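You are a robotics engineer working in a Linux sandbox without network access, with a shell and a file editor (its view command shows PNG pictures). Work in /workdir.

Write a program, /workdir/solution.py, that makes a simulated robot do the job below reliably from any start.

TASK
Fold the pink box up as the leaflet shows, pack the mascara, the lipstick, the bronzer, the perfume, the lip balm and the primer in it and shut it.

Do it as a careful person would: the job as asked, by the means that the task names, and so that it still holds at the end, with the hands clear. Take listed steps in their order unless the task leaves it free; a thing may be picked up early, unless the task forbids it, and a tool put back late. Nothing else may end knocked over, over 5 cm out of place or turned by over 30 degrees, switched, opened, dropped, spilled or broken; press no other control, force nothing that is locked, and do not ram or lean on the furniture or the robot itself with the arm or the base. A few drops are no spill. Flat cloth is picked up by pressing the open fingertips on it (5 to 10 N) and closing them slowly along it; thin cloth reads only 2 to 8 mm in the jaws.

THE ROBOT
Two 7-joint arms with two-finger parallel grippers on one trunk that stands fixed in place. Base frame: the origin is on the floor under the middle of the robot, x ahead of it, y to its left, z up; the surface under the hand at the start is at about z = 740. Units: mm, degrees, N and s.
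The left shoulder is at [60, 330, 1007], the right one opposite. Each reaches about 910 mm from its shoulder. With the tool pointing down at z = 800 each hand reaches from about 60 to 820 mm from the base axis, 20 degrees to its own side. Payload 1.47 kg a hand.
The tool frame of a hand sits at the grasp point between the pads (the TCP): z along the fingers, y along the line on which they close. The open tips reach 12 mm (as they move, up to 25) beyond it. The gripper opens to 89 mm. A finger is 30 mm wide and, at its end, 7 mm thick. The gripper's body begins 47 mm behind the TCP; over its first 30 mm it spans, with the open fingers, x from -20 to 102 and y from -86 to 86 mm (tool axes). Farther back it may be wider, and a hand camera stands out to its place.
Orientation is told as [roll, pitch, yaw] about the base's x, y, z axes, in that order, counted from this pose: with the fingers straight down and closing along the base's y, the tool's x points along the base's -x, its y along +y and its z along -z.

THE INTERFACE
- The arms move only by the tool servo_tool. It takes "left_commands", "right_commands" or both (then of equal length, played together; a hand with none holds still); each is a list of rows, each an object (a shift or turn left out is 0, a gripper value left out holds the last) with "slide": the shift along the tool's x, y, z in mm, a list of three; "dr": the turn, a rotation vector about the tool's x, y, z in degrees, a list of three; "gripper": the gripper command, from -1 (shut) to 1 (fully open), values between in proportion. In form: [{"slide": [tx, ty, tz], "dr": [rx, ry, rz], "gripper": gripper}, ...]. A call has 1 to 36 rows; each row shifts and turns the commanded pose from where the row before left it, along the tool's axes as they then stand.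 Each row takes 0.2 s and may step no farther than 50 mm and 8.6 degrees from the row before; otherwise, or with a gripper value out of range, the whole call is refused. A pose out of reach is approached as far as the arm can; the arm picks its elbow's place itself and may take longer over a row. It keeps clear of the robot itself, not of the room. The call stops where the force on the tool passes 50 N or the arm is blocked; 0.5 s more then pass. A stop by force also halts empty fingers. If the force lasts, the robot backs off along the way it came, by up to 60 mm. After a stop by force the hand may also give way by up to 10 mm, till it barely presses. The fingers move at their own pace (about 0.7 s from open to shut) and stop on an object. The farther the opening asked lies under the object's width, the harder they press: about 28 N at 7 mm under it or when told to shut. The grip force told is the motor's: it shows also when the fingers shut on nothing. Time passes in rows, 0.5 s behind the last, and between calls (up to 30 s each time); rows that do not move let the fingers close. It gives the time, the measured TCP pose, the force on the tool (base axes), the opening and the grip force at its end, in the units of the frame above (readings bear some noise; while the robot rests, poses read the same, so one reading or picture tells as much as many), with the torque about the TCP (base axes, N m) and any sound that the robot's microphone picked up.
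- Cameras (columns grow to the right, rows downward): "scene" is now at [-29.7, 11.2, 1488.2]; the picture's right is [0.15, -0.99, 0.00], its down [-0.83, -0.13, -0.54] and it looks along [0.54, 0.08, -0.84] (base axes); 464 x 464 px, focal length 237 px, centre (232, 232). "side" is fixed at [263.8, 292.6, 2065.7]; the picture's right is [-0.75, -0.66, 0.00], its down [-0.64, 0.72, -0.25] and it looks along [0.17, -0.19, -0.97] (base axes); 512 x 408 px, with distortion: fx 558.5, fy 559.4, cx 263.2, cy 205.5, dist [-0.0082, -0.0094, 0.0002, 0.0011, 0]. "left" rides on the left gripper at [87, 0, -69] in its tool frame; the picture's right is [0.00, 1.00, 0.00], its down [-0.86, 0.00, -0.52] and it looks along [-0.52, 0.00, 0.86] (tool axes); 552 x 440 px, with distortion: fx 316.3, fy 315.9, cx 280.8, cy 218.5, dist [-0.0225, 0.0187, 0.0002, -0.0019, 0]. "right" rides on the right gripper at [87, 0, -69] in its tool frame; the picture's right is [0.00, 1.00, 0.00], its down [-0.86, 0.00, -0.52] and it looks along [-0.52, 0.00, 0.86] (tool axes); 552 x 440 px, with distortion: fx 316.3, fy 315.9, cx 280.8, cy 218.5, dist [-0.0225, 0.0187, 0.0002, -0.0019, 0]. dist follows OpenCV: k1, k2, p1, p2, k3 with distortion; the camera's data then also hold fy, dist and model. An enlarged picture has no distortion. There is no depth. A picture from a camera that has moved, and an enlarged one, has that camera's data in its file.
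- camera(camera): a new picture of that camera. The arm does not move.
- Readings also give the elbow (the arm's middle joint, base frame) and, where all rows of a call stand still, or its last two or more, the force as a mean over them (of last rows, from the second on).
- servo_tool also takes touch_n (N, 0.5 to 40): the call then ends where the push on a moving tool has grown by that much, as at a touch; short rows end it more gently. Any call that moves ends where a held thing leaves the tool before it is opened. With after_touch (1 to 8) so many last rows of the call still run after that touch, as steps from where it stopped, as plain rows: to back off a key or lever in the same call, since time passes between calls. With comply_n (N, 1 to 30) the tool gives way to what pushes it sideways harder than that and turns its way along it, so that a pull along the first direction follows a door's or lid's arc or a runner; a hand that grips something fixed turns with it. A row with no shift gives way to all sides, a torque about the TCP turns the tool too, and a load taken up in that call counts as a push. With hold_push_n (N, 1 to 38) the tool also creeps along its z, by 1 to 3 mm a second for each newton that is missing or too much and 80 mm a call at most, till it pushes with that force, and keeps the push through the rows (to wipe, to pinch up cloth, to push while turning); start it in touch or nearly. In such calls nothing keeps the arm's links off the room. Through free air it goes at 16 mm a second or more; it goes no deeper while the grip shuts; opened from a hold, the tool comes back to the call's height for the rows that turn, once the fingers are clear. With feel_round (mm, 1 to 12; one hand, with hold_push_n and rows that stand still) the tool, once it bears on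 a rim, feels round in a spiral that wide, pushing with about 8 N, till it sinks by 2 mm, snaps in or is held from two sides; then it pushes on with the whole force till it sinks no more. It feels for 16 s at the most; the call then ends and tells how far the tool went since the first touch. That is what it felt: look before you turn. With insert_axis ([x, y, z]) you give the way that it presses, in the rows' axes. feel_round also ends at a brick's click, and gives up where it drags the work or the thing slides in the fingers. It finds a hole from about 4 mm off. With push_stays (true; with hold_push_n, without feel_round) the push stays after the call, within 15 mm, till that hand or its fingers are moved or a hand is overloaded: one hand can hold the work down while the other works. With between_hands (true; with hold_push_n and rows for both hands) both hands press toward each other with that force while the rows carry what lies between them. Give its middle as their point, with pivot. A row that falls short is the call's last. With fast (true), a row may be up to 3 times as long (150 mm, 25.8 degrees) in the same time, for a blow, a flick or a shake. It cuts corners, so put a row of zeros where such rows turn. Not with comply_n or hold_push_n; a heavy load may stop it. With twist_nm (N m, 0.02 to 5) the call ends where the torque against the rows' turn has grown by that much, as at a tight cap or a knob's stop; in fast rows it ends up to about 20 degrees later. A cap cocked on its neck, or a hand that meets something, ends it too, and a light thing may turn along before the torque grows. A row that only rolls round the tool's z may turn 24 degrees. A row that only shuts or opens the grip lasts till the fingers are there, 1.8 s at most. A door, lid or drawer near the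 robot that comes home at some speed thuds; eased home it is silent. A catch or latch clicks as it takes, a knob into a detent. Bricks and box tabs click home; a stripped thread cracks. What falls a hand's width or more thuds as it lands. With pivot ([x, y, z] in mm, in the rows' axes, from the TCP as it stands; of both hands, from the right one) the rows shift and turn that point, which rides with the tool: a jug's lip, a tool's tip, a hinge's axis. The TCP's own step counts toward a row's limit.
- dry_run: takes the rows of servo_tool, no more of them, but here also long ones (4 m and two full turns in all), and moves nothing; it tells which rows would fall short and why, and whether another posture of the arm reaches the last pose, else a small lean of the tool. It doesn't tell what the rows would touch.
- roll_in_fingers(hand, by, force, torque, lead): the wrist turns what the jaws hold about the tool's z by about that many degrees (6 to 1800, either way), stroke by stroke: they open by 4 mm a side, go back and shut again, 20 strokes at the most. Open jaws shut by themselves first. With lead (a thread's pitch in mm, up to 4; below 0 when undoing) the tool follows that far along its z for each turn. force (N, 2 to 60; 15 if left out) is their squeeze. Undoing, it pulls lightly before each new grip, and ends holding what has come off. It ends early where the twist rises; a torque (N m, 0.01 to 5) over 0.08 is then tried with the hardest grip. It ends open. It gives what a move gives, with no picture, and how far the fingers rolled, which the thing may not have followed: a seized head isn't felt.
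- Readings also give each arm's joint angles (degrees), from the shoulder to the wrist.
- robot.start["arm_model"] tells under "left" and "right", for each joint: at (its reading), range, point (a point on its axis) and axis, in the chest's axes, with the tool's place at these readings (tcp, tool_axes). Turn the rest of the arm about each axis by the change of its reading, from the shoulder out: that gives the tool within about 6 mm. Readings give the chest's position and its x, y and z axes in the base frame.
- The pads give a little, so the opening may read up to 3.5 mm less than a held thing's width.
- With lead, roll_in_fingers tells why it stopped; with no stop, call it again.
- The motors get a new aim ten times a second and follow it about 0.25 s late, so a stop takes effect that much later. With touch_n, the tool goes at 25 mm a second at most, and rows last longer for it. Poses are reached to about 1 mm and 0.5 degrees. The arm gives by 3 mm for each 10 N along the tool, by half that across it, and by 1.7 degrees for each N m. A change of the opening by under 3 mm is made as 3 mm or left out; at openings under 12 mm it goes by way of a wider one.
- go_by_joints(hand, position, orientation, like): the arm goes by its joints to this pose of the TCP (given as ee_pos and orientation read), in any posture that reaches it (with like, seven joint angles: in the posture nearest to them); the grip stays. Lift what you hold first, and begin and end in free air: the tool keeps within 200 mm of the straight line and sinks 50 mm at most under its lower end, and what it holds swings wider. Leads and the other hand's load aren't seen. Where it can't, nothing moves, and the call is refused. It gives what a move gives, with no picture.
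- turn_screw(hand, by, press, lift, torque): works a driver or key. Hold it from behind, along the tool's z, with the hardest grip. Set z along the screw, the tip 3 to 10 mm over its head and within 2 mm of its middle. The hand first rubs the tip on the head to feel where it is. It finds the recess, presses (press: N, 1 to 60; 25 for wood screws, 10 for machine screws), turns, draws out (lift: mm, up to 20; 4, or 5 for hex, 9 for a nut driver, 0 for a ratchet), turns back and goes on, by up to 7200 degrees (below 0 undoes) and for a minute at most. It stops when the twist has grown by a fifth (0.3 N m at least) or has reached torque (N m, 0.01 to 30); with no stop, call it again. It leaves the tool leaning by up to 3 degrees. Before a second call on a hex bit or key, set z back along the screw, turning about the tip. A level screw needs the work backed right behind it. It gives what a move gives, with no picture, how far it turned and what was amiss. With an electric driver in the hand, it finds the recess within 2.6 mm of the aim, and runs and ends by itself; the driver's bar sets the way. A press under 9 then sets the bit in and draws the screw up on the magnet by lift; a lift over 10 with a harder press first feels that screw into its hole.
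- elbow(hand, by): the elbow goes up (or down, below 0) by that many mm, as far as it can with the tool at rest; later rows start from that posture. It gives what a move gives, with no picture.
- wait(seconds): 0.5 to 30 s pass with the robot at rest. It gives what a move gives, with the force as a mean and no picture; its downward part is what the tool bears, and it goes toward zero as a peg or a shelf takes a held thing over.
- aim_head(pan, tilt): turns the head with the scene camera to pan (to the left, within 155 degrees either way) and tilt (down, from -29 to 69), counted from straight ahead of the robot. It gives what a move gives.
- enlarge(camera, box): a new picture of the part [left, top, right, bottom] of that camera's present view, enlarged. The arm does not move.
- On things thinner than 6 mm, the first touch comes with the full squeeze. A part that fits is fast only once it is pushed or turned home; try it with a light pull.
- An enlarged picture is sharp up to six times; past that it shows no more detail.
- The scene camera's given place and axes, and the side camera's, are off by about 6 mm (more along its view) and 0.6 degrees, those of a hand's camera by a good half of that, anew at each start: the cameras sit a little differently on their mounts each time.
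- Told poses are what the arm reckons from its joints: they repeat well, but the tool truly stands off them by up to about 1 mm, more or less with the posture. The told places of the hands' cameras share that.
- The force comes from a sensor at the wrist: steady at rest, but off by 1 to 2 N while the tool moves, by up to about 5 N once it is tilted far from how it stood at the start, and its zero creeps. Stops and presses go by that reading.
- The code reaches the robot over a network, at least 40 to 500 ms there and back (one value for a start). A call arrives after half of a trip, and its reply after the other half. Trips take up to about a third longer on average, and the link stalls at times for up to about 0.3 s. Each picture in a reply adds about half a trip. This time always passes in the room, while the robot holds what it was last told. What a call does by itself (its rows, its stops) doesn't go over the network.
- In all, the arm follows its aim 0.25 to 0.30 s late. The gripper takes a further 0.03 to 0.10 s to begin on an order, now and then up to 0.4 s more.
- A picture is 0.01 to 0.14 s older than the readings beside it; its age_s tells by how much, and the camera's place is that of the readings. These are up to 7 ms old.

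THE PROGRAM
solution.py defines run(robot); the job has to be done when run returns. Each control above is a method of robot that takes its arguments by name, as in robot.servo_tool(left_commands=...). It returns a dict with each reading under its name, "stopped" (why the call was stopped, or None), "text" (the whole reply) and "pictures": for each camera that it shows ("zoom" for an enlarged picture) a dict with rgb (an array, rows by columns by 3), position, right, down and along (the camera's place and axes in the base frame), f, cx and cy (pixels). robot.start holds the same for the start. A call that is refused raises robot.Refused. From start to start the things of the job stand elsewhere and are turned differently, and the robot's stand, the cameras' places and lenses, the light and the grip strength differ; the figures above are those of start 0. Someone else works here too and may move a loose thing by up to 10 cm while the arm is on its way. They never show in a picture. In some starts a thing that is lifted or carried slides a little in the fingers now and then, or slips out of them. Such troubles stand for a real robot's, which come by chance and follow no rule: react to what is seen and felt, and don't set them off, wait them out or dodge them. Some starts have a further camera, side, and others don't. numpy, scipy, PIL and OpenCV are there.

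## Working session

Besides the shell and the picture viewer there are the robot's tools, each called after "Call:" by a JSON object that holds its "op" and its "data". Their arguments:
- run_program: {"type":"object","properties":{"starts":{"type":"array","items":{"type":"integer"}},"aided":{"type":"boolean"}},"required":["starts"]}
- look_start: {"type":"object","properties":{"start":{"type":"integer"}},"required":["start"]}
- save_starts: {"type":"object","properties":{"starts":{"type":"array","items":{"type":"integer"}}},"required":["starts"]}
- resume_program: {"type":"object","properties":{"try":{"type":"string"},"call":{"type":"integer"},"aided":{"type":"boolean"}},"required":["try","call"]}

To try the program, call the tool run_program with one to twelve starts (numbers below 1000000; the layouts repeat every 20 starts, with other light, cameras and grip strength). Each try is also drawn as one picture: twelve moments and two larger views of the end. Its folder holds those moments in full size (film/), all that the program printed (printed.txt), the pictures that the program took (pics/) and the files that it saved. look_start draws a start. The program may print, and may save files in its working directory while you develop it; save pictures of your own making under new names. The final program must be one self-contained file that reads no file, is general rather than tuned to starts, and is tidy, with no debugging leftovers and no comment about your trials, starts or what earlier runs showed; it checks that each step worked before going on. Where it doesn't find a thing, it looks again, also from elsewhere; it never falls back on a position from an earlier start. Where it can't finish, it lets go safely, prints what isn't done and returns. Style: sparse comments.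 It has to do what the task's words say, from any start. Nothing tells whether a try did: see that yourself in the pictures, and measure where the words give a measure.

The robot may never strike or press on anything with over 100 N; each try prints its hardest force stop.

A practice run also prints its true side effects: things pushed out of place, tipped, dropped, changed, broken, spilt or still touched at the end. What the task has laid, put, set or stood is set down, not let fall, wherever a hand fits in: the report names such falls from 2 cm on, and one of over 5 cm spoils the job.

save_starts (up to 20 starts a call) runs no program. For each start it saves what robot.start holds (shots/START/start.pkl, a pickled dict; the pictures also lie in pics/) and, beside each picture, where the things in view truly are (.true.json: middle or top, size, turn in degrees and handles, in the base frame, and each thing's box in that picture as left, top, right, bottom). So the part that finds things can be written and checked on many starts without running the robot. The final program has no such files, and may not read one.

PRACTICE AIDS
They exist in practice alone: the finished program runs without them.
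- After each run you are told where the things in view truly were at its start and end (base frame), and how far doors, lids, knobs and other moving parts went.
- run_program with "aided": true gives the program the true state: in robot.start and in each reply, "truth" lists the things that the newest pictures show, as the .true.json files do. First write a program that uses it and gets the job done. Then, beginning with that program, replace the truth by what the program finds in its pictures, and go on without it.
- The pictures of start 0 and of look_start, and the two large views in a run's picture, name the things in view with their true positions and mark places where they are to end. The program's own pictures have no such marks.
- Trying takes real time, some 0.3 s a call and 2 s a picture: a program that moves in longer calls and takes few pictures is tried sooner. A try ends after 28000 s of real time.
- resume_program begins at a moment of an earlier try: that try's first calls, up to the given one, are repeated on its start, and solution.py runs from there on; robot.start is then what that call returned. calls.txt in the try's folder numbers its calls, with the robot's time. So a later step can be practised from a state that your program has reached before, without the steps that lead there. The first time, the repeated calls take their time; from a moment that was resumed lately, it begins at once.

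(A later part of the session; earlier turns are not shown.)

```bash
cd /workdir && sed -n 1,370p dev/fold.py
```

```text
SAFE = 110.0
FACE, PAD = 15.5, 6.5
PITCH = 14.0
SIDES = {1: "left", -1: "right"}
WORLD = Frame(0, 0, 0)


class Job:
    def __init__(self, robot):
        self.cell = Cell(robot)
        self.eyes = Eyes(self.cell)
        self.left, self.right = self.cell.left, self.cell.right
        self.hands = {1: self.left, -1: self.right}
        (self.board, self.items), self.packed = things(), []
        self.box, self.home, self.nearest, self.guesses = None, None, None, []
        self.expected, self.seen = dict.fromkeys(CREASES, (0.0, 0.4)), dict.fromkeys(CREASES, 0.0)
        self.holder, self.anchor, self.held = None, None, None

    # Looking

    @property
    def shape(self):
        return vec(*self.box.origin[:2], self.box.yaw, *[angle for angle, _ in self.expected.values()])

    def expect(self, name, angle, play=7.0):
        self.expected[name] = angle, play

    def look(self, guesses=(), learn=False):
        """Fit the box to new pictures. Its creases may stand as one of the guesses says, and it may have been moved."""
        points = np.vstack([outline @ R.T + t for _, outline, R, t in faces(self.shape, UP)])
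        views = [self.eyes.zoom(np.vstack([points - 45, points + 45])), self.eyes.view("left"), self.eyes.view("right")]
        rivals = []  #D
        def fit(shape, guess, handicap):
            angles = [guess.get(name, angle) for name, (angle, _) in self.expected.items()]
            play = [10.0 if name in guess else play for name, (_, play) in self.expected.items()]
            merit, fitted = self.eyes.fit(views, vec(*shape[:3], *angles), play)
            if handicap: rivals.append('%s>%s:%.0f' % ([round(a) for a in guess.values()] or fitted[:3], [round(fitted[3 + CREASES.index(n)]) for n in guess], merit))  #D
            return merit - handicap, fitted, play, guess
        def best(*fits):
            return max(fits, key=lambda found: found[0])
        found = fit(self.shape, {}, 0)
        elsewhere = self.eyes.search(views, found[1], 130, self.box.yaw + np.arange(-36, 37, 4))
        if norm(elsewhere[:2] - found[1][:2]) + 2 * abs(elsewhere[2] - found[1][2]) > 14:
            found = best(found, fit(elsewhere, {}, 150))
        merit, fitted, play, guess = best(found, *[fit(found[1], guess, 70) for guess in guesses])
        if learn and merit > 1000:
            self.eyes.fit(views, fitted, play, learn=True)
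        fitted = judge(self, views, fitted, merit)  #D
        if rivals: log('      rivals', *rivals, 'WON' * bool(guess))  #D
        self.box, self.seen = Frame(*fitted[:3]), dict(zip(CREASES, fitted[3:]))
        for name in guess:
            self.expect(name, self.seen[name])
        if self.holder:
            self.anchor = self.holder.pose
        return merit, views

    def doubt(self, name, rest):
        self.guesses = [{name: angle} for angle in np.linspace(0, rest, 4)]

    def check(self, name, least):
        self.look(self.guesses)
        if self.seen[name] < least:
            raise Failed(f"the {name} stands at {self.seen[name]:.0f} degrees only")

    def survey(self):
        if self.box:
            self.cell.state = self.cell.robot.aim_head(pan=5, tilt=55)
            self.eyes.first = [self.eyes.view(name) for name in CAMERAS]
        flat = self.eyes.search(self.eyes.first, vec(490, 150, 0, *[0] * len(CREASES)), 200, range(-60, 61, 4))
        self.box = Frame(*self.eyes.fit(self.eyes.first, flat, [0.4] * len(CREASES), learn=True)[1][:3])
        self.find_board(self.eyes.first)
        self.left.swing(Pose((min(self.box.origin[0] + 110, 640), self.box.origin[1] + 20, TABLE + 280), 180), 45)
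        self.right.swing(self.lookout(self.board.at), 65)
        merit, views = self.look(learn=True)
        if merit < 600 or self.find_board(views) < LIKE:
            raise Failed("the blank or the board is not to be seen")
        self.nearest = min((outline @ R.T + t)[:, 0].min() for _, outline, R, t in faces(self.shape, UP))
        self.home = Frame(455, max(222.0, (self.board.at[:2] + self.board.outline(self.board.at[2]))[:, 1].max() + 185), 0)
        log('nearest', self.nearest, 'home', self.home.origin)  #D

    def lookout(self, at):
        out = at[:2] + (110, 0) - self.right.shoulder
        return Pose((*(self.right.shoulder + out * np.clip(norm(out), 540, 620) / norm(out)), TABLE + 280), -180, width=OPEN)

    def find_board(self, views):
        score, self.board.at = max((self.board.find(view, vec(500, -120), 0, 200) for view in views), key=lambda found: found[0])
        log('board', round(score, 2), self.board.at)  #D
        return score

    # Moving and holding

    def travel(self, hand, goal, height=SAFE):
        """Up, across and down to the goal, with the fingertips over the given height on the way."""
        hand.sync()
        def over(pose):
            return pose.shifted(UP * max(0.0, TABLE + height - pose.tip()[2]))
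        way = [over(hand.aim)] * 2 if hand.aim.tip()[2] < TABLE + height - 1 else []
        way.append(over(goal))
        guard = goal.shifted(UP * max(0.0, TABLE + min(height, 65) - goal.tip()[2]))
        if hand.move(*way, way[-1], guard, guard):
            raise Failed(f"the {hand.name} hand met something on its way")
        hand.sync()
        if norm(hand.aim.p - guard.p) > 1.5:
            hand.move(guard, guard)
        hand.tare()
        if norm(guard.p - goal.p) > 0.5 and hand.move(goal, step=5.0, touch_n=5):
            show(self, hand, 'came down')  #D
            raise Failed(f"the {hand.name} hand came down on something")

    def reach_out(self, goal):
        """Take the right hand there by its joints, as its elbow drifts outward in long moves."""
        def over(pose):
            return pose.shifted(UP * max(2.0, TABLE + 140 - pose.tip()[2]))
        self.right.sync()
        self.right.move(over(self.right.aim).opened(goal.width))
        self.right.swing(over(goal), 0)
        self.travel(self.right, goal, 90)

    def lean(self, hand, u, v):
        """The lean toward the robot that brings the place within the hand's reach."""
        return vec(-max(0.0, norm(self.box.world((u, v))[:2] - hand.shoulder) - 678) / 3.6, 0)

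    def stand_by(self, hand, u, yaw, height=SAFE):
        v = hand.sign * 205
        self.travel(hand, self.box.pose((u, v, 130), yaw, lean=self.lean(hand, u + 20, v)), height)

    def hold(self, hand, u, v, yaw, lean=(0, 0), level=CARD, other=None):
        """Pin the box to the table, with the other hand standing by as told."""
        if self.held == (hand, u, v):
            return
        self.let_go()
        self.stand_by(self.hands[-hand.sign], *other)
        self.travel(hand, self.box.pose((u, v, level + 7), yaw, lean=lean))
        self.bear_down(hand, u, v, 32.0)

    def hold_wall(self):
        """Pinch the right side upright and pin the bottom beside it."""
        hand, u, v = self.right, 10, -101
        if self.held == (hand, u, v):
            return
        self.let_go()
        self.stand_by(self.left, 0, 270)
        def astride(out, width):
            return self.box.pose((u, v - out, CARD + 7), -180, width)
        self.travel(hand, astride(13, 60))
        hand.move(astride(9, 44), astride(5, 28), astride(2, 16), *[astride(0, 0)] * 3)
        show(self, hand, 'pinched')  #D
        if hand.read("grip_width") < 1:
            raise Failed("the right side is not between the fingers")
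        self.expect("right side", 89, 2)
        self.bear_down(hand, u, v, 30.0)

    def bear_down(self, hand, u, v, force):
        if not hand.press(-UP, 4.0, 14.0, 8.5, 3.3):
            raise Failed("there is nothing to hold down")
        self.holder, self.anchor, self.held = hand, hand.pose, (hand, u, v)
        hand.keep_pressing(force)
        self.follow()
        self.look(learn=self.expected["front"][0] == 0)
        show(self, hand, 'hold')  #D
        if norm(self.box.local(hand.pose.tip())[:2] - (u, v)) > 12:
            raise Failed("the box has moved")

    def follow(self):
        """The box slides on the table before it slides under the holding fingers."""
        if self.holder:
            now = self.holder.pose
            at = self.box.local(self.anchor.tip())
            self.box.yaw += now.yaw - self.anchor.yaw
            self.box.origin[:2] += (now.tip() - self.box.world(at))[:2]
            self.anchor = now

    def ease(self):
        hand = self.holder
        hand.sync()
        for _ in range(4):
            if hand.force[2] < 4:
                break
            hand.shift(hand.force[2] / 3.5 * UP, step=3.0)
        self.follow()
        self.holder, self.held = None, None

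    def let_go(self):
        hand = self.holder
        if hand:
            if hand.read("grip_width") > 1:
                self.ease()
                hand.move(*[hand.aim.opened(26)] * 4)
            self.holder, self.held = None, None
            hand.sync()
            hand.move(hand.aim.shifted(12 * UP), hand.aim.shifted(18 * UP), hand.aim.shifted(30 * UP), step=6.0)

    def slide(self, goal):
        """Drag the flat blank with a hand on each of its sides."""
        def on(frame, hand, z):
            return frame.pose((0, hand.sign * 120, z), hand.sign * 180)
        level = {}
        for hand in self.hands.values():
            self.travel(hand, on(self.box, hand, CARD + 7), 65)
        for hand in self.hands.values():
            if not hand.press(-UP, 4.0, 14.0, 8.5, 3.3):
                raise Failed("the blank is not there")
            level[hand] = hand.pose.tip()[2] - TABLE - 3.5
        n = int(1 + (norm(goal.origin - self.box.origin) + 2.2 * abs(goal.yaw - self.box.yaw)) // 9)
        way = [self.box.toward(goal, t) for t in (0, 0, *np.linspace(0, 1.1, n + 1))]
        self.cell.play({hand: [on(frame, hand, level[hand]) for frame in way] for hand in level})
        self.cell.play({hand: [on(way[-1], hand, z) for z in (3, 8, 30, 70, 110)] for hand in level})
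        self.box = self.box.toward(goal, 0.92)

    def drag(self, goal):
        """Take the box along by its right side."""
        hand = self.right
        self.hold_wall()
        self.ease()
        at, yaw = self.box.local(hand.aim.tip()), hand.aim.yaw - self.box.yaw
        hand.move(goal.pose(at + UP, yaw), step=10.0)
        hand.move(*[hand.aim.opened(26)] * 4)
        hand.shift(30 * UP, step=10.0)
        self.box = goal

    def bring_home(self, slack=35.0):
        """Bring the box square to the robot, clear of the board and within both hands' reach."""
        for _ in range(5):
            if norm(self.box.origin - self.home.origin) < slack and abs(self.box.yaw) < slack / 2.8:
                return
            if self.seen["right side"] < 40:
                self.let_go()
                self.slide(self.home)
            else:
                self.drag(self.home)
            self.look(learn=self.seen["front"] < 5)
        raise Failed("the box does not follow the hands")

    def withdraw(self):
        """Let go and lift both hands clear."""
        self.let_go()
        for hand in self.hands.values():
            hand.sync()
            if 1 < hand.read("grip_width") < 70:
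                hand.move(*[hand.aim.opened(hand.read("grip_width") + 16)] * 4)
            hand.shift(max(2.0, TABLE + 150 - hand.aim.tip()[2]) * UP, step=12.0)

    # Folding

    def raise_edge(self, hand, hinge, out, length, yaw, squeeze, lean=(0, 0), start=0.0):
        """Raise a panel to 45 degrees, a flat one by friction on its cut edge. Gives the poses for the fingers' leading corner."""
        hinge, out = vec(*hinge, 0), vec(*out, 0)
        def corner(r, z):
            return self.box.pose(hinge + out * (r + FACE) + z * UP, yaw, lean=lean)
        if start > 12:
            self.travel(hand, corner(length + 8, 6))
            hand.move(*[corner(length * cos(a), max(length * sin(a) - 10, 3)) for a in np.linspace(start, max(start, 45), 6)], step=6.0)
            return lambda r, z, slack=0.0: corner(r, z)
        for attempt in range(4):
            self.follow()
            self.travel(hand, corner(length + 6, 7), SAFE if attempt == 0 else 60)
            hand.press(-UP, 2.0, 9.0, 7.0, 3.3)
            show(self, hand, 'table')  #D
            inward = -self.box.way(out)
            hand.shift(9 * inward + max(0.0, hand.force[2] - 1.5) / 3.3 * UP, step=2.5)
            for _ in range(5):
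                missing = squeeze * (1 + 0.15 * attempt) + hand.force @ inward + 0.7 * max(0.0, hand.force[2])
                if missing < 1.5:
                    break
                hand.shift(min(4.0, missing / 2.2) * inward + np.clip((hand.force[2] - 3.0) / 5.0, -0.4, 1.0) * UP, step=2.0)
            self.follow()
            felt = (self.box.local(hand.pose.tip()) - hinge) @ out - FACE - length
            show(self, hand, 'edge felt %.1f' % felt)  #D
            if abs(felt) > 7:
                hand.shift(-10 * inward, step=5.0)
                raise Failed("a panel's edge is not where it was seen")
            give = hand.aim.p - corner(length + felt, 0).p
            arc = np.linspace(0, 45, 5 + int(length / 15))[1:]
            if hand.move(*[corner(felt + length * cos(a), length * sin(a)).shifted(give) for a in arc]):
                raise Failed("the hold on the box was overloaded")
            show(self, hand, 'lifted')  #D
            if norm(hand.force) > 1.8:
                return lambda r, z, slack=0.0: corner(r + felt, z).shifted(give * slack)
            hand.shift(10 * UP - 10 * inward, step=5.0)
        raise Failed("a panel would not come up")

    def crease(self, hand, name, length, yaw, angle, along=0.0, squeeze=14.0, lean=(0, 0)):
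        """Raise a panel and bend it over to the angle, as it springs back by half."""
        _, point, out, _ = PANELS[name]
        hinge = vec(*point) + along * abs(vec(*out[::-1])) - 0.5 * vec(*out)
        corner = self.raise_edge(hand, hinge, out, length, yaw, squeeze, lean, self.seen[name])
        def behind(a):
            r = np.interp(a, [50, 90, 135, 160], [length, length - 12, length - 12, length - 4])
            return corner(r * cos(a) + CARD / 2 * sin(a), r * sin(a) + CARD / 2 * (1 - cos(a)), np.interp(a, [50, 90], [1, 0]))
        hand.move(*[behind(a) for a in (*range(50, angle + 1, 5), angle)], step=8.0)
        show(self, hand, 'over')  #D
        hand.move(*[behind(a) for a in np.linspace(angle, 90, 7)[1:]], corner(length, length - 8), corner(length + 5, 60), step=8.0)
        self.expect(name, 0.53 * (angle - 11))
        self.check(name, 0.53 * (angle - 11) - 16)

    def hold_bottom(self, s):
        self.hold(self.hands[s], 0, s * 70, s * 270, other=(0, -s * 270))

    def fold_side(self, s):
        self.doubt(f"{SIDES[s]} side", 73)
        self.bring_home()
        self.hold_bottom(-s)
        self.crease(self.hands[s], f"{SIDES[s]} side", 43.0, s * 270, 150)

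    def fold_ear(self, s, end):
        hand, hinge, name = self.hands[s], vec(end * 68.7, s * 104, 11), f"{SIDES[s]} {'back' if end > 0 else 'front'} ear"
        self.doubt(name, 89)
        self.bring_home()
        if s > 0:
            self.hold_wall()
        else:
            self.hold_bottom(1)
        def finger(a, gap=0.0):
            along, normal = vec(end * cos(a), -s * sin(a), 0), vec(end * sin(a), s * cos(a), 0)
            size = max(FACE * abs(normal[1]) + PAD * abs(normal[0]), 8 * abs(normal[1]) + 13 * abs(normal[0]))
            return self.box.pose(hinge + np.interp(a, [0, 90], [30, 36]) * along + (CARD / 2 + size + gap) * normal, s * 270)
        self.follow()
        self.travel(hand, finger(-10, 22), 75)
        hand.move(*[finger(a) for a in np.linspace(-10, 180, 20)], step=10.0)
        show(self, hand, 'ear')  #D
        hand.move(*[finger(a) for a in np.linspace(180, 75, 7)[1:]], finger(75).shifted(64 * UP), step=16.0)
        self.expect(name, 89)
        self.expect(f"{SIDES[s]} side", 58)
        self.check(name, 72)

    def doubt_front(self):
        stands = (0, 0, 0), (12, 18, 1), (35, 25, 3), (48, 45, 20), (50, 50, 58), (90, 73, 107)
        self.guesses = [dict(zip(("front", "top", "inner"), angles)) for angles in stands]

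    def raise_front(self):
        hand = self.left
        self.doubt_front()
        self.bring_home()
        self.hold_wall()
        if self.seen["front"] + self.seen["top"] > 18:
            return
        corner = self.raise_edge(hand, (-72, -40), (-1, 0), 89.0, 180, 13.5)
        def lift(a):
            z = np.interp(a, [45, 65], [89, 74]) * sin(a) + CARD / 2 * (1 - cos(a))
            return corner(89 * cos(a) + CARD / 2, z, np.interp(a, [45, 65], [1, 0]))
        hand.move(*[lift(a) for a in (50, 55, 60, 65)], step=8.0)
        show(self, hand, 'up')  #D
        hand.move(corner(60, 52), corner(85, 30), corner(100, 22), step=12.0)
        self.follow()
        for name, angle in (("front", 12), ("top", 18), ("inner", 1)):
            self.expect(name, angle)
        self.check("front", 6)

    def fold_front(self):
        self.doubt_front()
        if self.seen["front"] < 80:
            self.bring_home()
            self.hold_wall()
            self.roll_front()
        self.lock_front()

    def roll_front(self):
        """One finger rolls the strip over the ears. The other pushes the left side in under the wall's top,
        which then stops short of level, so that the inner crease bends and the tabs clear the bottom."""
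        hand, width, skew, inward = self.left, 86.0, 25.0, 0.0
        def fingers(u, z, z_outer, out=0.0):
            lean = np.degrees(np.arcsin((z - z_outer) / width))
            outer = (u + width * cos(lean) * sin(skew), 96 + out - inward + FACE * sin(skew), z_outer)
            return self.box.pose(outer, 180 - skew, width, -1, lean * vec(sin(skew), cos(skew)))
        if self.seen["inner"] < 30:
            start, *stages = [(-190, 14, 10, 44), [(-163, 16, 10, 44), (-148, 38, 18, 44), (-128, 58, 26, 42), (-108, 68, 30, 38),
                                                   (-98, 70, 31, 24), (-88, 72, 32, 12), (-78, 73, 32, 2)],
                              [(-68, 72, 32), (-60, 70, 32), (-50, 68, 30)], [(-40, 63, 28), (-30, 55, 25)], [(-24, 47, 22), (-21, 41, 20)]]
```

```bash
cd /workdir && sed -n 370,700p dev/fold.py
```

```text
                              [(-68, 72, 32), (-60, 70, 32), (-50, 68, 30)], [(-40, 63, 28), (-30, 55, 25)], [(-24, 47, 22), (-21, 41, 20)]]
        else:
            start, *stages = [(-145, 25, 20, 44), [(-118, 30, 24, 40), (-108, 34, 26, 20), (-98, 38, 28, 2)],
                              [(-88, 42, 28), (-82, 49, 28), (-66, 50, 28)], [(-45, 47, 25), (-28, 41, 20)]]
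        self.travel(hand, fingers(*start), 75)
        for stage in stages + [[(-22, 34, 18), (-24, 28, 16)], [(-28, 21, 14), (-33, 16, 12)], [(-39, 12, 11), (-44, 10, 10)]]:
            stopped = hand.move(*[fingers(*q) for q in stage], step=6.0)
            self.follow()
            show(self, hand, 'roll %d' % stage[-1][0], 1); peek(self, 'roll', 'left')  #D
            if stopped or hand.force[2] > 25:
                raise Failed("the front strip does not roll over")
            inward += np.clip((5.5 - hand.force @ self.box.way((0, 1))) / 1.5, -2, 2)
        def inside(a, width=86.0):
            return self.box.pose((-59 + FACE * cos(a), 50 + FACE * sin(a), 10), 180 + a, width, 1)
        hand.move(*[inside(a) for a in range(-25, 91, 8)], step=6.0)
        self.follow()
        show(self, hand, 'turned', 1); peek(self, 'turned', 'left')  #D
        hand.move(*[inside(90, width) for width in (74, 62, 50, 38, 26, 26)], *[self.box.pose((-68.3, 65.5, 16), 270)] * 4)
        show(self, hand, 'squeezed'); peek(self, 'squeezed', 'left')  #D
        if not 6 < hand.read("grip_width") < 12.5:
            raise Failed("the doubled wall does not close up")
        self.let_go()
        hand.press(-UP, 15.0, 9.0, 4.0, 3.0)
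        for name, angle, play in (("front", 90, 2), ("top", 71, 4), ("inner", 109, 4), ("left side", 89, 2)):
            self.expect(name, angle, play)

    def lock_front(self):
        """Press the tabs into their slots while the left hand still squeezes the doubled wall."""
        left, right = self.left, self.right
        self.stand_by(right, -68, -270)
        self.look()
        self.travel(right, self.box.pose((-68, -74, 55), -270), 75)
        right.press(-UP, 8.0, 14.0, 6.0, 3.3)
        right.keep_pressing(32.0)
        show(self, right, 'top'); peek(self, 'top', 'left')  #D
        left.move(*[left.aim.opened(24)] * 3)
        right.keep_pressing(35.0)
        show(self, right, 'top'); peek(self, 'top', 'left')  #D
        self.travel(left, self.box.pose((0, 205, 130), 270))
        right.move(*[right.aim.shifted(z * UP) for z in (12, 18, 30)], step=6.0)
        for name, angle in (("front", 89), ("top", 87), ("inner", 92)):
            self.expect(name, angle, 2)
        self.check("front", 82)
        if self.cell.clicks < 2:
            raise Failed("the tabs did not click home")

    def draw_near(self):
        """Bring the lid within reach, with the box's front no nearer than the blank's lay."""
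        self.home = Frame(np.clip(self.nearest + 78, 400, 455), self.home.origin[1], 0)
        self.bring_home(9.0)

    def fold_wing(self, s):
        hand, holder = self.hands[s], self.hands[-s]
        self.doubt(f"{SIDES[s]} wing", 90)
        self.bring_home()
        self.hold(holder, 190, -s * 68, -s * 270, self.lean(holder, 190, -s * 68), other=(190, s * 270))
        self.crease(hand, f"{SIDES[s]} wing", 33.0, s * 270, 180, 190, lean=self.lean(hand, 190, s * 80))

    def fold_flap(self):
        """The flap is bent to a right angle only: its spring against the front wall keeps the lid shut."""
        self.doubt("flap", 45)
        self.bring_home()
        self.hold(self.right, 170, 0, 0, (-20, -12), CARD + 5, other=(280, 180))
        self.crease(self.left, "flap", 33.0, 180, 95, 5, 19.0, self.lean(self.left, 300, 5))

    def fold_back(self):
        """Lead the lid up by its flap, drawn taut so that the back wall bends and not the lid's own crease."""
        hand = self.left
        self.doubt("back", 39)
        self.bring_home()
        self.hold(self.right, -15, -30, 0, (-15, -20), CARD + 7, other=(240, 270))
        def pinch(a, taut=2.0, width=0.0):
            flap, r = np.clip(a + 46, 90, 126), 175.5 + taut
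            return self.box.pose((71.5 + r * cos(a) + 6 * cos(flap), 50, CARD / 2 + r * sin(a) + 6 * sin(flap)), 270, width, lean=(90 - flap, 0))
        def astride(width):
            return self.box.pose((247 - min(8, width / 2), 50, 7.5), 270, width, -1)
        start = self.seen["back"]
        if start < 6:
            self.travel(hand, astride(50), 60)
            hand.move(astride(36), astride(24), astride(14), *[pinch(0, 0)] * 3)
        else:
            self.travel(hand, pinch(start, 0, 66), 170)
            hand.move(*[pinch(start, 0)] * 5)
        show(self, hand, 'pinched')  #D
        if hand.read("grip_width") < 1:
            raise Failed("the flap is not between the fingers")
        for part in np.array_split(np.arange(start + 3, 97, 3), 4):
            if hand.move(*[pinch(a) for a in part], carrying=True):
                raise Failed("the flap has slipped out of the fingers")
            self.follow()
            show(self, hand, 'arc')  #D
        peek(self, 'arc', 'right')  #D
        hand.move(*[pinch(a, 0) for a in range(90, 40, -5)])
        hand.move(*[pinch(45, 0, 26)] * 3)
        hand.shift(45 * UP, step=12.0)
        self.expect("back", 36, 10)
        self.expect("lid", 0, 3)
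        self.expect("flap", 42)
        self.let_go()
        self.stand_by(hand, 0, 270, 190)
        self.check("back", 24)

    # Packing

    def level(self, at):
        """The height of what lies under this place."""
        for frame, half, level in ((self.box, (71, 101), CARD), (Frame(*self.board.at), (125, 100), self.board.height)):
            if (abs(frame.local(vec(*at[:2], 0))[:2]) < half).all():
                return level
        return 0.0

    def spot(self, item, view, near, far):
        score, at = item.find(view, near, self.level(near), far)
        if far > 30:
            score, at = item.find(view, at, self.level(at), 16)
        told(self, item, score, at, 'spot %d' % far)  #D
        return at if score > item.sure and at[0] > min(self.nearest, self.board.at[0] - 160) else None

    def locate(self, item):
        """Look for the thing from above the board, then the box, then around them; note the others on the way."""
        board = self.board.at[:2]
        for near in (board, self.box.origin[:2], board + (-110, 60), board + (0, -170), board + (130, 60)):
            self.reach_out(self.lookout(near))
            view = self.eyes.view("right")
            for other in self.items:
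                at = self.spot(other, view, near, 220) if other is item or other not in self.packed else None
                if at is not None:
                    other.at = at
            if item.at is not None:
                return
        raise Failed(f"the {item.name} is not to be seen")

    def room(self, item, at, yaw, spare):
        """How far the other things and the box's walls stay from the thing and from the fingers beside it."""
        rings = [other.at[:2] + other.outline(other.at[2]) for other in self.items if other is not item and other.at is not None]
        rings.append(np.array([self.box.world(q)[:2] for q in both_sides([(-63.5, 100), (67, 100)])]))
        points = np.vstack([ring + t * (np.roll(ring, 1, 0) - ring) for ring in rings for t in np.arange(0, 1, len(ring) / 120)])
        points = abs((points - at[:2]) @ spin(yaw)[:2, :2])
        body = np.linalg.norm(points, axis=1) - item.across / 2 if item.disc else (points - (item.along / 2, item.across / 2)).max(1)
        return min(body.min(), (points - (FACE, (item.across + spare) / 2 + 13)).max(1).min())

    def grasp(self, item, z):
        """The pose over the thing, turned and opened so that the fingers have room."""
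        yaws = range(-240, -59, 10) if item.disc else [-150 + wrap(2 * (item.at[2] - 90 * (item.along < item.across) + 150)) / 2]
        yaw = max(yaws, key=lambda yaw: min(10.0, self.room(item, item.at, yaw, 26)) - abs(yaw + 130) / 50)
        spare = np.clip(20 + 2 * self.room(item, item.at, yaw, 26), 9, 26)
        return WORLD.pose((*item.at[:2], z), yaw, item.across, lean=PITCH * vec(cos(yaw), sin(yaw))).opened(item.across + spare)

    def slot(self, item):
        """The free place in the box that is nearest to the one meant for the thing."""
        def merit(q):
            return min(4.0, self.room(item, self.box.world(q), self.box.yaw - 90, 7)) - norm(q - item.slot) / 30
        rough = max(grid((-42, -72), (47, 81), 4, 0)[..., :2].reshape(-1, 2), key=merit)
        return max(grid(rough - 3, rough + 4, 1, 0)[..., :2].reshape(-1, 2), key=merit)

    def inside(self, item):
        return item.at is not None and (abs(self.box.local(vec(*item.at[:2], 0))[:2]) < (51, 86)).all()

    def sight(self, item):
        """Hover over the thing and find it again from there."""
        for _ in range(4):
            if item.at is None:
                self.locate(item)
            self.reach_out(self.grasp(item, 95))
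            last, item.at = item.at, self.spot(item, self.eyes.view("right"), item.at, 30)
            if item.at is not None and norm(item.at[:2] - last[:2]) < 12:
                return
        raise Failed(f"the {item.name} does not show clearly")

    def pack(self, item):
        hand, shut = self.right, item.across - 9
        def over_box(place, z, opening=shut):
            return self.box.pose((*place, z), -90, item.across, lean=(0, -PITCH)).opened(opening)
        def carry(*way, **options):
            stopped = hand.move(*way, carrying=True, **options)
            if hand.read("grip_width") < shut + 2.5:
                raise Failed(f"the {item.name} is not in the fingers")
            return stopped
        self.guesses = []
        self.bring_home(70.0)
        self.sight(item)
        if self.inside(item) and self.room(item, item.at, self.grasp(item, 0).yaw, 9) < 0:
            return self.packed.append(item)
        level, down, up = self.level(item.at), self.grasp(item, self.level(item.at) + 7), self.grasp(item, 64).opened(shut)
        try:
            self.travel(hand, down, 65)
            carry(*[down.opened(shut)] * 3)
            log(item.name, 'grip', hand.read('grip_width'), hand.read('gripper_force'))  #D
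            way = [] if self.inside(item) else [over_box((-5, -170), 66)]
            if carry(up, up, *way, *[over_box(self.slot(item), 66)] * 2, step=25.0):
                raise Failed(f"the {item.name} met something on its way")
            _, views = self.look()
            held = self.box.local(hand.pose.tip())
            score, at = item.find(views[2], hand.pose.tip(), held[2] - 7, 24)
            astray = (self.box.local(vec(*at[:2], 0)) - held)[:2] * (0, score > LIKE)
            told(self, item, score, at, 'held %s' % (self.box.local(vec(*at[:2], 0)) - held)[:2])  #D
            place = self.slot(item)
            carry(*[over_box(place - astray, 60)] * 2, step=10.0)
            hand.tare()
            carry(over_box(place - astray, CARD + 3), step=5.0, touch_n=3)
            show(self, hand, 'down')  #D
            if hand.pose.tip()[2] > TABLE + CARD + 17:
                carry(over_box(place, 66), over_box((-5, -170), 66), up, up, step=25.0)
                raise Failed(f"the {item.name} does not go down into its place")
        except Failed:
            item.at = None
            if hand.read("grip_width") > shut + 2.5 and hand.aim.width == shut:
                hand.tare()
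                hand.shift((TABLE + level + 3 - hand.pose.tip()[2]) * UP, step=5.0, touch_n=3)
            raise
        hand.move(*[hand.aim.opened(item.across + 7)] * 2)
        hand.move(hand.aim.shifted(20 * UP), *[over_box(place, 95, item.across + 7)] * 2, step=15.0)
        item.at = self.spot(item, self.eyes.view("right"), self.box.world(place), 30)
        if item.at is not None: log('    placed', self.box.local(vec(*item.at[:2], 0))[:2], place)  #D
        hand.move(over_box((-5, -170), 95, item.across + 7))
        if not self.inside(item):
            raise Failed(f"the {item.name} is not in the box")
        self.packed.append(item)

    def count(self):
        """Go over the box once more, and pack what does not show in it."""
        self.reach_out(self.lookout(self.box.origin))
        _, views = self.look()
        for item in self.items:
            item.at = self.spot(item, views[2], self.box.origin, 100)
            if not self.inside(item):
                item.at, self.packed = None, [other for other in self.packed if other is not item]
        for item in self.items:
            if item not in self.packed:
                self.pack(item)

    # Shutting

    def shut(self):
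        stands = (36, 0, 45), (48, 18, 45), (55, 40, 48), (75, 58, 50), (88, 76, 95), (88, 92, 87)
        self.guesses = [dict(zip(("back", "lid", "flap"), angles)) for angles in stands]
        if self.seen["lid"] < 70:
            self.bring_home(70.0)
            self.swing_lid()
        else:
            self.travel(self.left, self.box.pose((-45, 0, 85), 270), 150)
            self.left.move(self.box.pose((-45, 0, 45), 270), step=4.0, touch_n=10)
        for name, angle in (("back", 88), ("lid", 92), ("flap", 87)):
            self.expect(name, angle, 4)
        self.stand_by(self.left, 0, 270)
        self.stand_by(self.right, 0, -90)
        self.check("lid", 86)
        if self.seen["back"] < 80:
            raise Failed("the lid has sprung open")

    def swing_lid(self):
        """The left hand sweeps the lid over and straddles it and the back wall; the right one stops the box, then tucks the flap in."""
        left, right = self.left, self.right
        def on_lid(back, lid, r, off=1.5):
            return vec(71.6, 1.5) + 43 * vec(cos(back), sin(back)) + r * vec(cos(back + lid), sin(back + lid)) \
                + off * vec(sin(back + lid), -cos(back + lid))
        def finger(u, z, yaw=192, lean=0):
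            size = FACE * abs(cos(yaw)) + PAD * abs(sin(yaw))
            return self.box.pose((u + size * cos(lean), 0, z - size * sin(lean)), yaw, 86, -1, (lean, 0))
        def straddle(slope, back=75.0):
            drop = (8.5 + 1.5 * sin(slope)) * cos(slope) - (back - 72) * sin(slope)
            return self.box.pose((back, 0, 37), 270, 86, 1, (slope + np.degrees(np.arcsin(drop / 86)), 0))
        def bumper(u):
            return self.box.pose((u - FACE * cos(28), 0, 11), 0, 80, lean=(-28, 0))
        def horn(u, z):
            return self.box.pose((u - FACE * cos(22), -10, z - FACE * sin(22)), 0, lean=(-22, 0))
        def on_flap(flap, off=1.5):
            a = 160 + flap
            return on_lid(90, 70, 133, 0) + 23 * vec(cos(a), sin(a)) + off * vec(sin(a), -cos(a))

        self.travel(right, bumper(-95), 90)
        self.look()
        right.move(bumper(-75), step=6.0)
        back, lid = self.seen["back"], self.seen["lid"]
        u, z = on_lid(back, lid, 116)
        self.travel(left, finger(max(u, on_lid(back, lid, 133)[0]) + 28, z), 190)
        left.tare()
        way = [(a, lid + (12 - lid) * (a - back) / (90 - back), 116) for a in np.linspace(back, 90, 7)]
        left.move(*[finger(*on_lid(*q)) for q in way + [(90, 25, 116), (90, 34, 114), (90, 45, 110), (90, 53, 104)]], step=10.0)
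        show(self, left, 'lid', -1); peek(self, 'lid', 'right')  #D
        right.move(bumper(-90), bumper(-115).shifted(30 * UP).opened(0), step=12.0)
        left.move(finger(*on_lid(90, 59, 101), 205, 5), finger(*on_lid(90, 63, 97), 235, 10), finger(*on_lid(90, 67, 88), 270, 20),
                  straddle(22, 79), straddle(20), step=6.0)
        show(self, left, 'straddle', 1); peek(self, 'straddle', 'right')  #D
        right.move(horn(-110, 95), horn(*on_flap(46, 12)), step=15.0)
        right.tare()
        right.move(*[horn(*on_flap(a)) for a in range(47, 96, 6)], step=5.0)
        for _ in range(3):
            span = self.box.local(left.pose.tip(1))[0] - self.box.local(right.pose.tip() - FACE * right.pose.axes[:, 0])[0]
            if abs(span - 132.5) < 0.6:
                break
            right.shift(self.box.way((min(1.2 * (span - 132.5), 6), 0)), step=3.0)
        show(self, right, 'in %.1f' % span); peek(self, 'in', 'right')  #D
        self.cell.play({left: [straddle(20 - 1.5 * i) for i in range(1, 7)], right: [right.aim.shifted(-2.5 * i * UP) for i in range(1, 7)]})
        left.move(straddle(8), step=3.0)
        show(self, left, 'down', 1); peek(self, 'down', 'right')  #D
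        right.move(right.aim.shifted(self.box.way((-12, 0, 4))), right.aim.shifted(self.box.way((-50, 0, 25))), step=6.0)
        left.move(straddle(4, 76), *[straddle(0, 76)] * 3, step=3.0)
        show(self, left, 'shut', 1)  #D
        left.move(left.aim.shifted(self.box.way((2, 0, 12))), step=3.0)

    def steps(self):
        return [("finding the box", self.survey), ("laying the blank out", partial(self.bring_home, 7.0)),
                *[(f"the {SIDES[s]} side", partial(self.fold_side, s)) for s in (-1, 1)],
                *[(f"a {SIDES[s]} ear", partial(self.fold_ear, s, end)) for s, end in ((-1, -1), (-1, 1), (1, 1), (1, -1))],
                ("the front wall", self.raise_front), ("the inner wall and its tabs", self.fold_front),
                ("drawing the box near", self.draw_near),
                *[(f"the {SIDES[s]} wing", partial(self.fold_wing, s)) for s in (1, -1)],
                ("the flap", self.fold_flap), ("the back wall", self.fold_back),
                *[(f"packing the {item.name}", partial(self.pack, item)) for item in self.items],
                ("checking the contents", self.count), ("shutting the lid", self.shut)]

    def attempt(self, step, tries=4):
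        """Gives the last trouble if the step can't be done."""
        trouble = None
        for _ in range(tries):
            try:
                if trouble:
                    self.withdraw()
                    if self.home:
                        for hand in self.hands.values():
                            self.stand_by(hand, 0, hand.sign * 270, 190)
                        self.look(self.guesses)
                step()
                return None
            except (Failed, self.cell.robot.Refused) as failure:
                trouble = str(failure)
                log('FAILED', trouble, 'n=%d' % self.cell.robot.n)  #D
        return trouble
```

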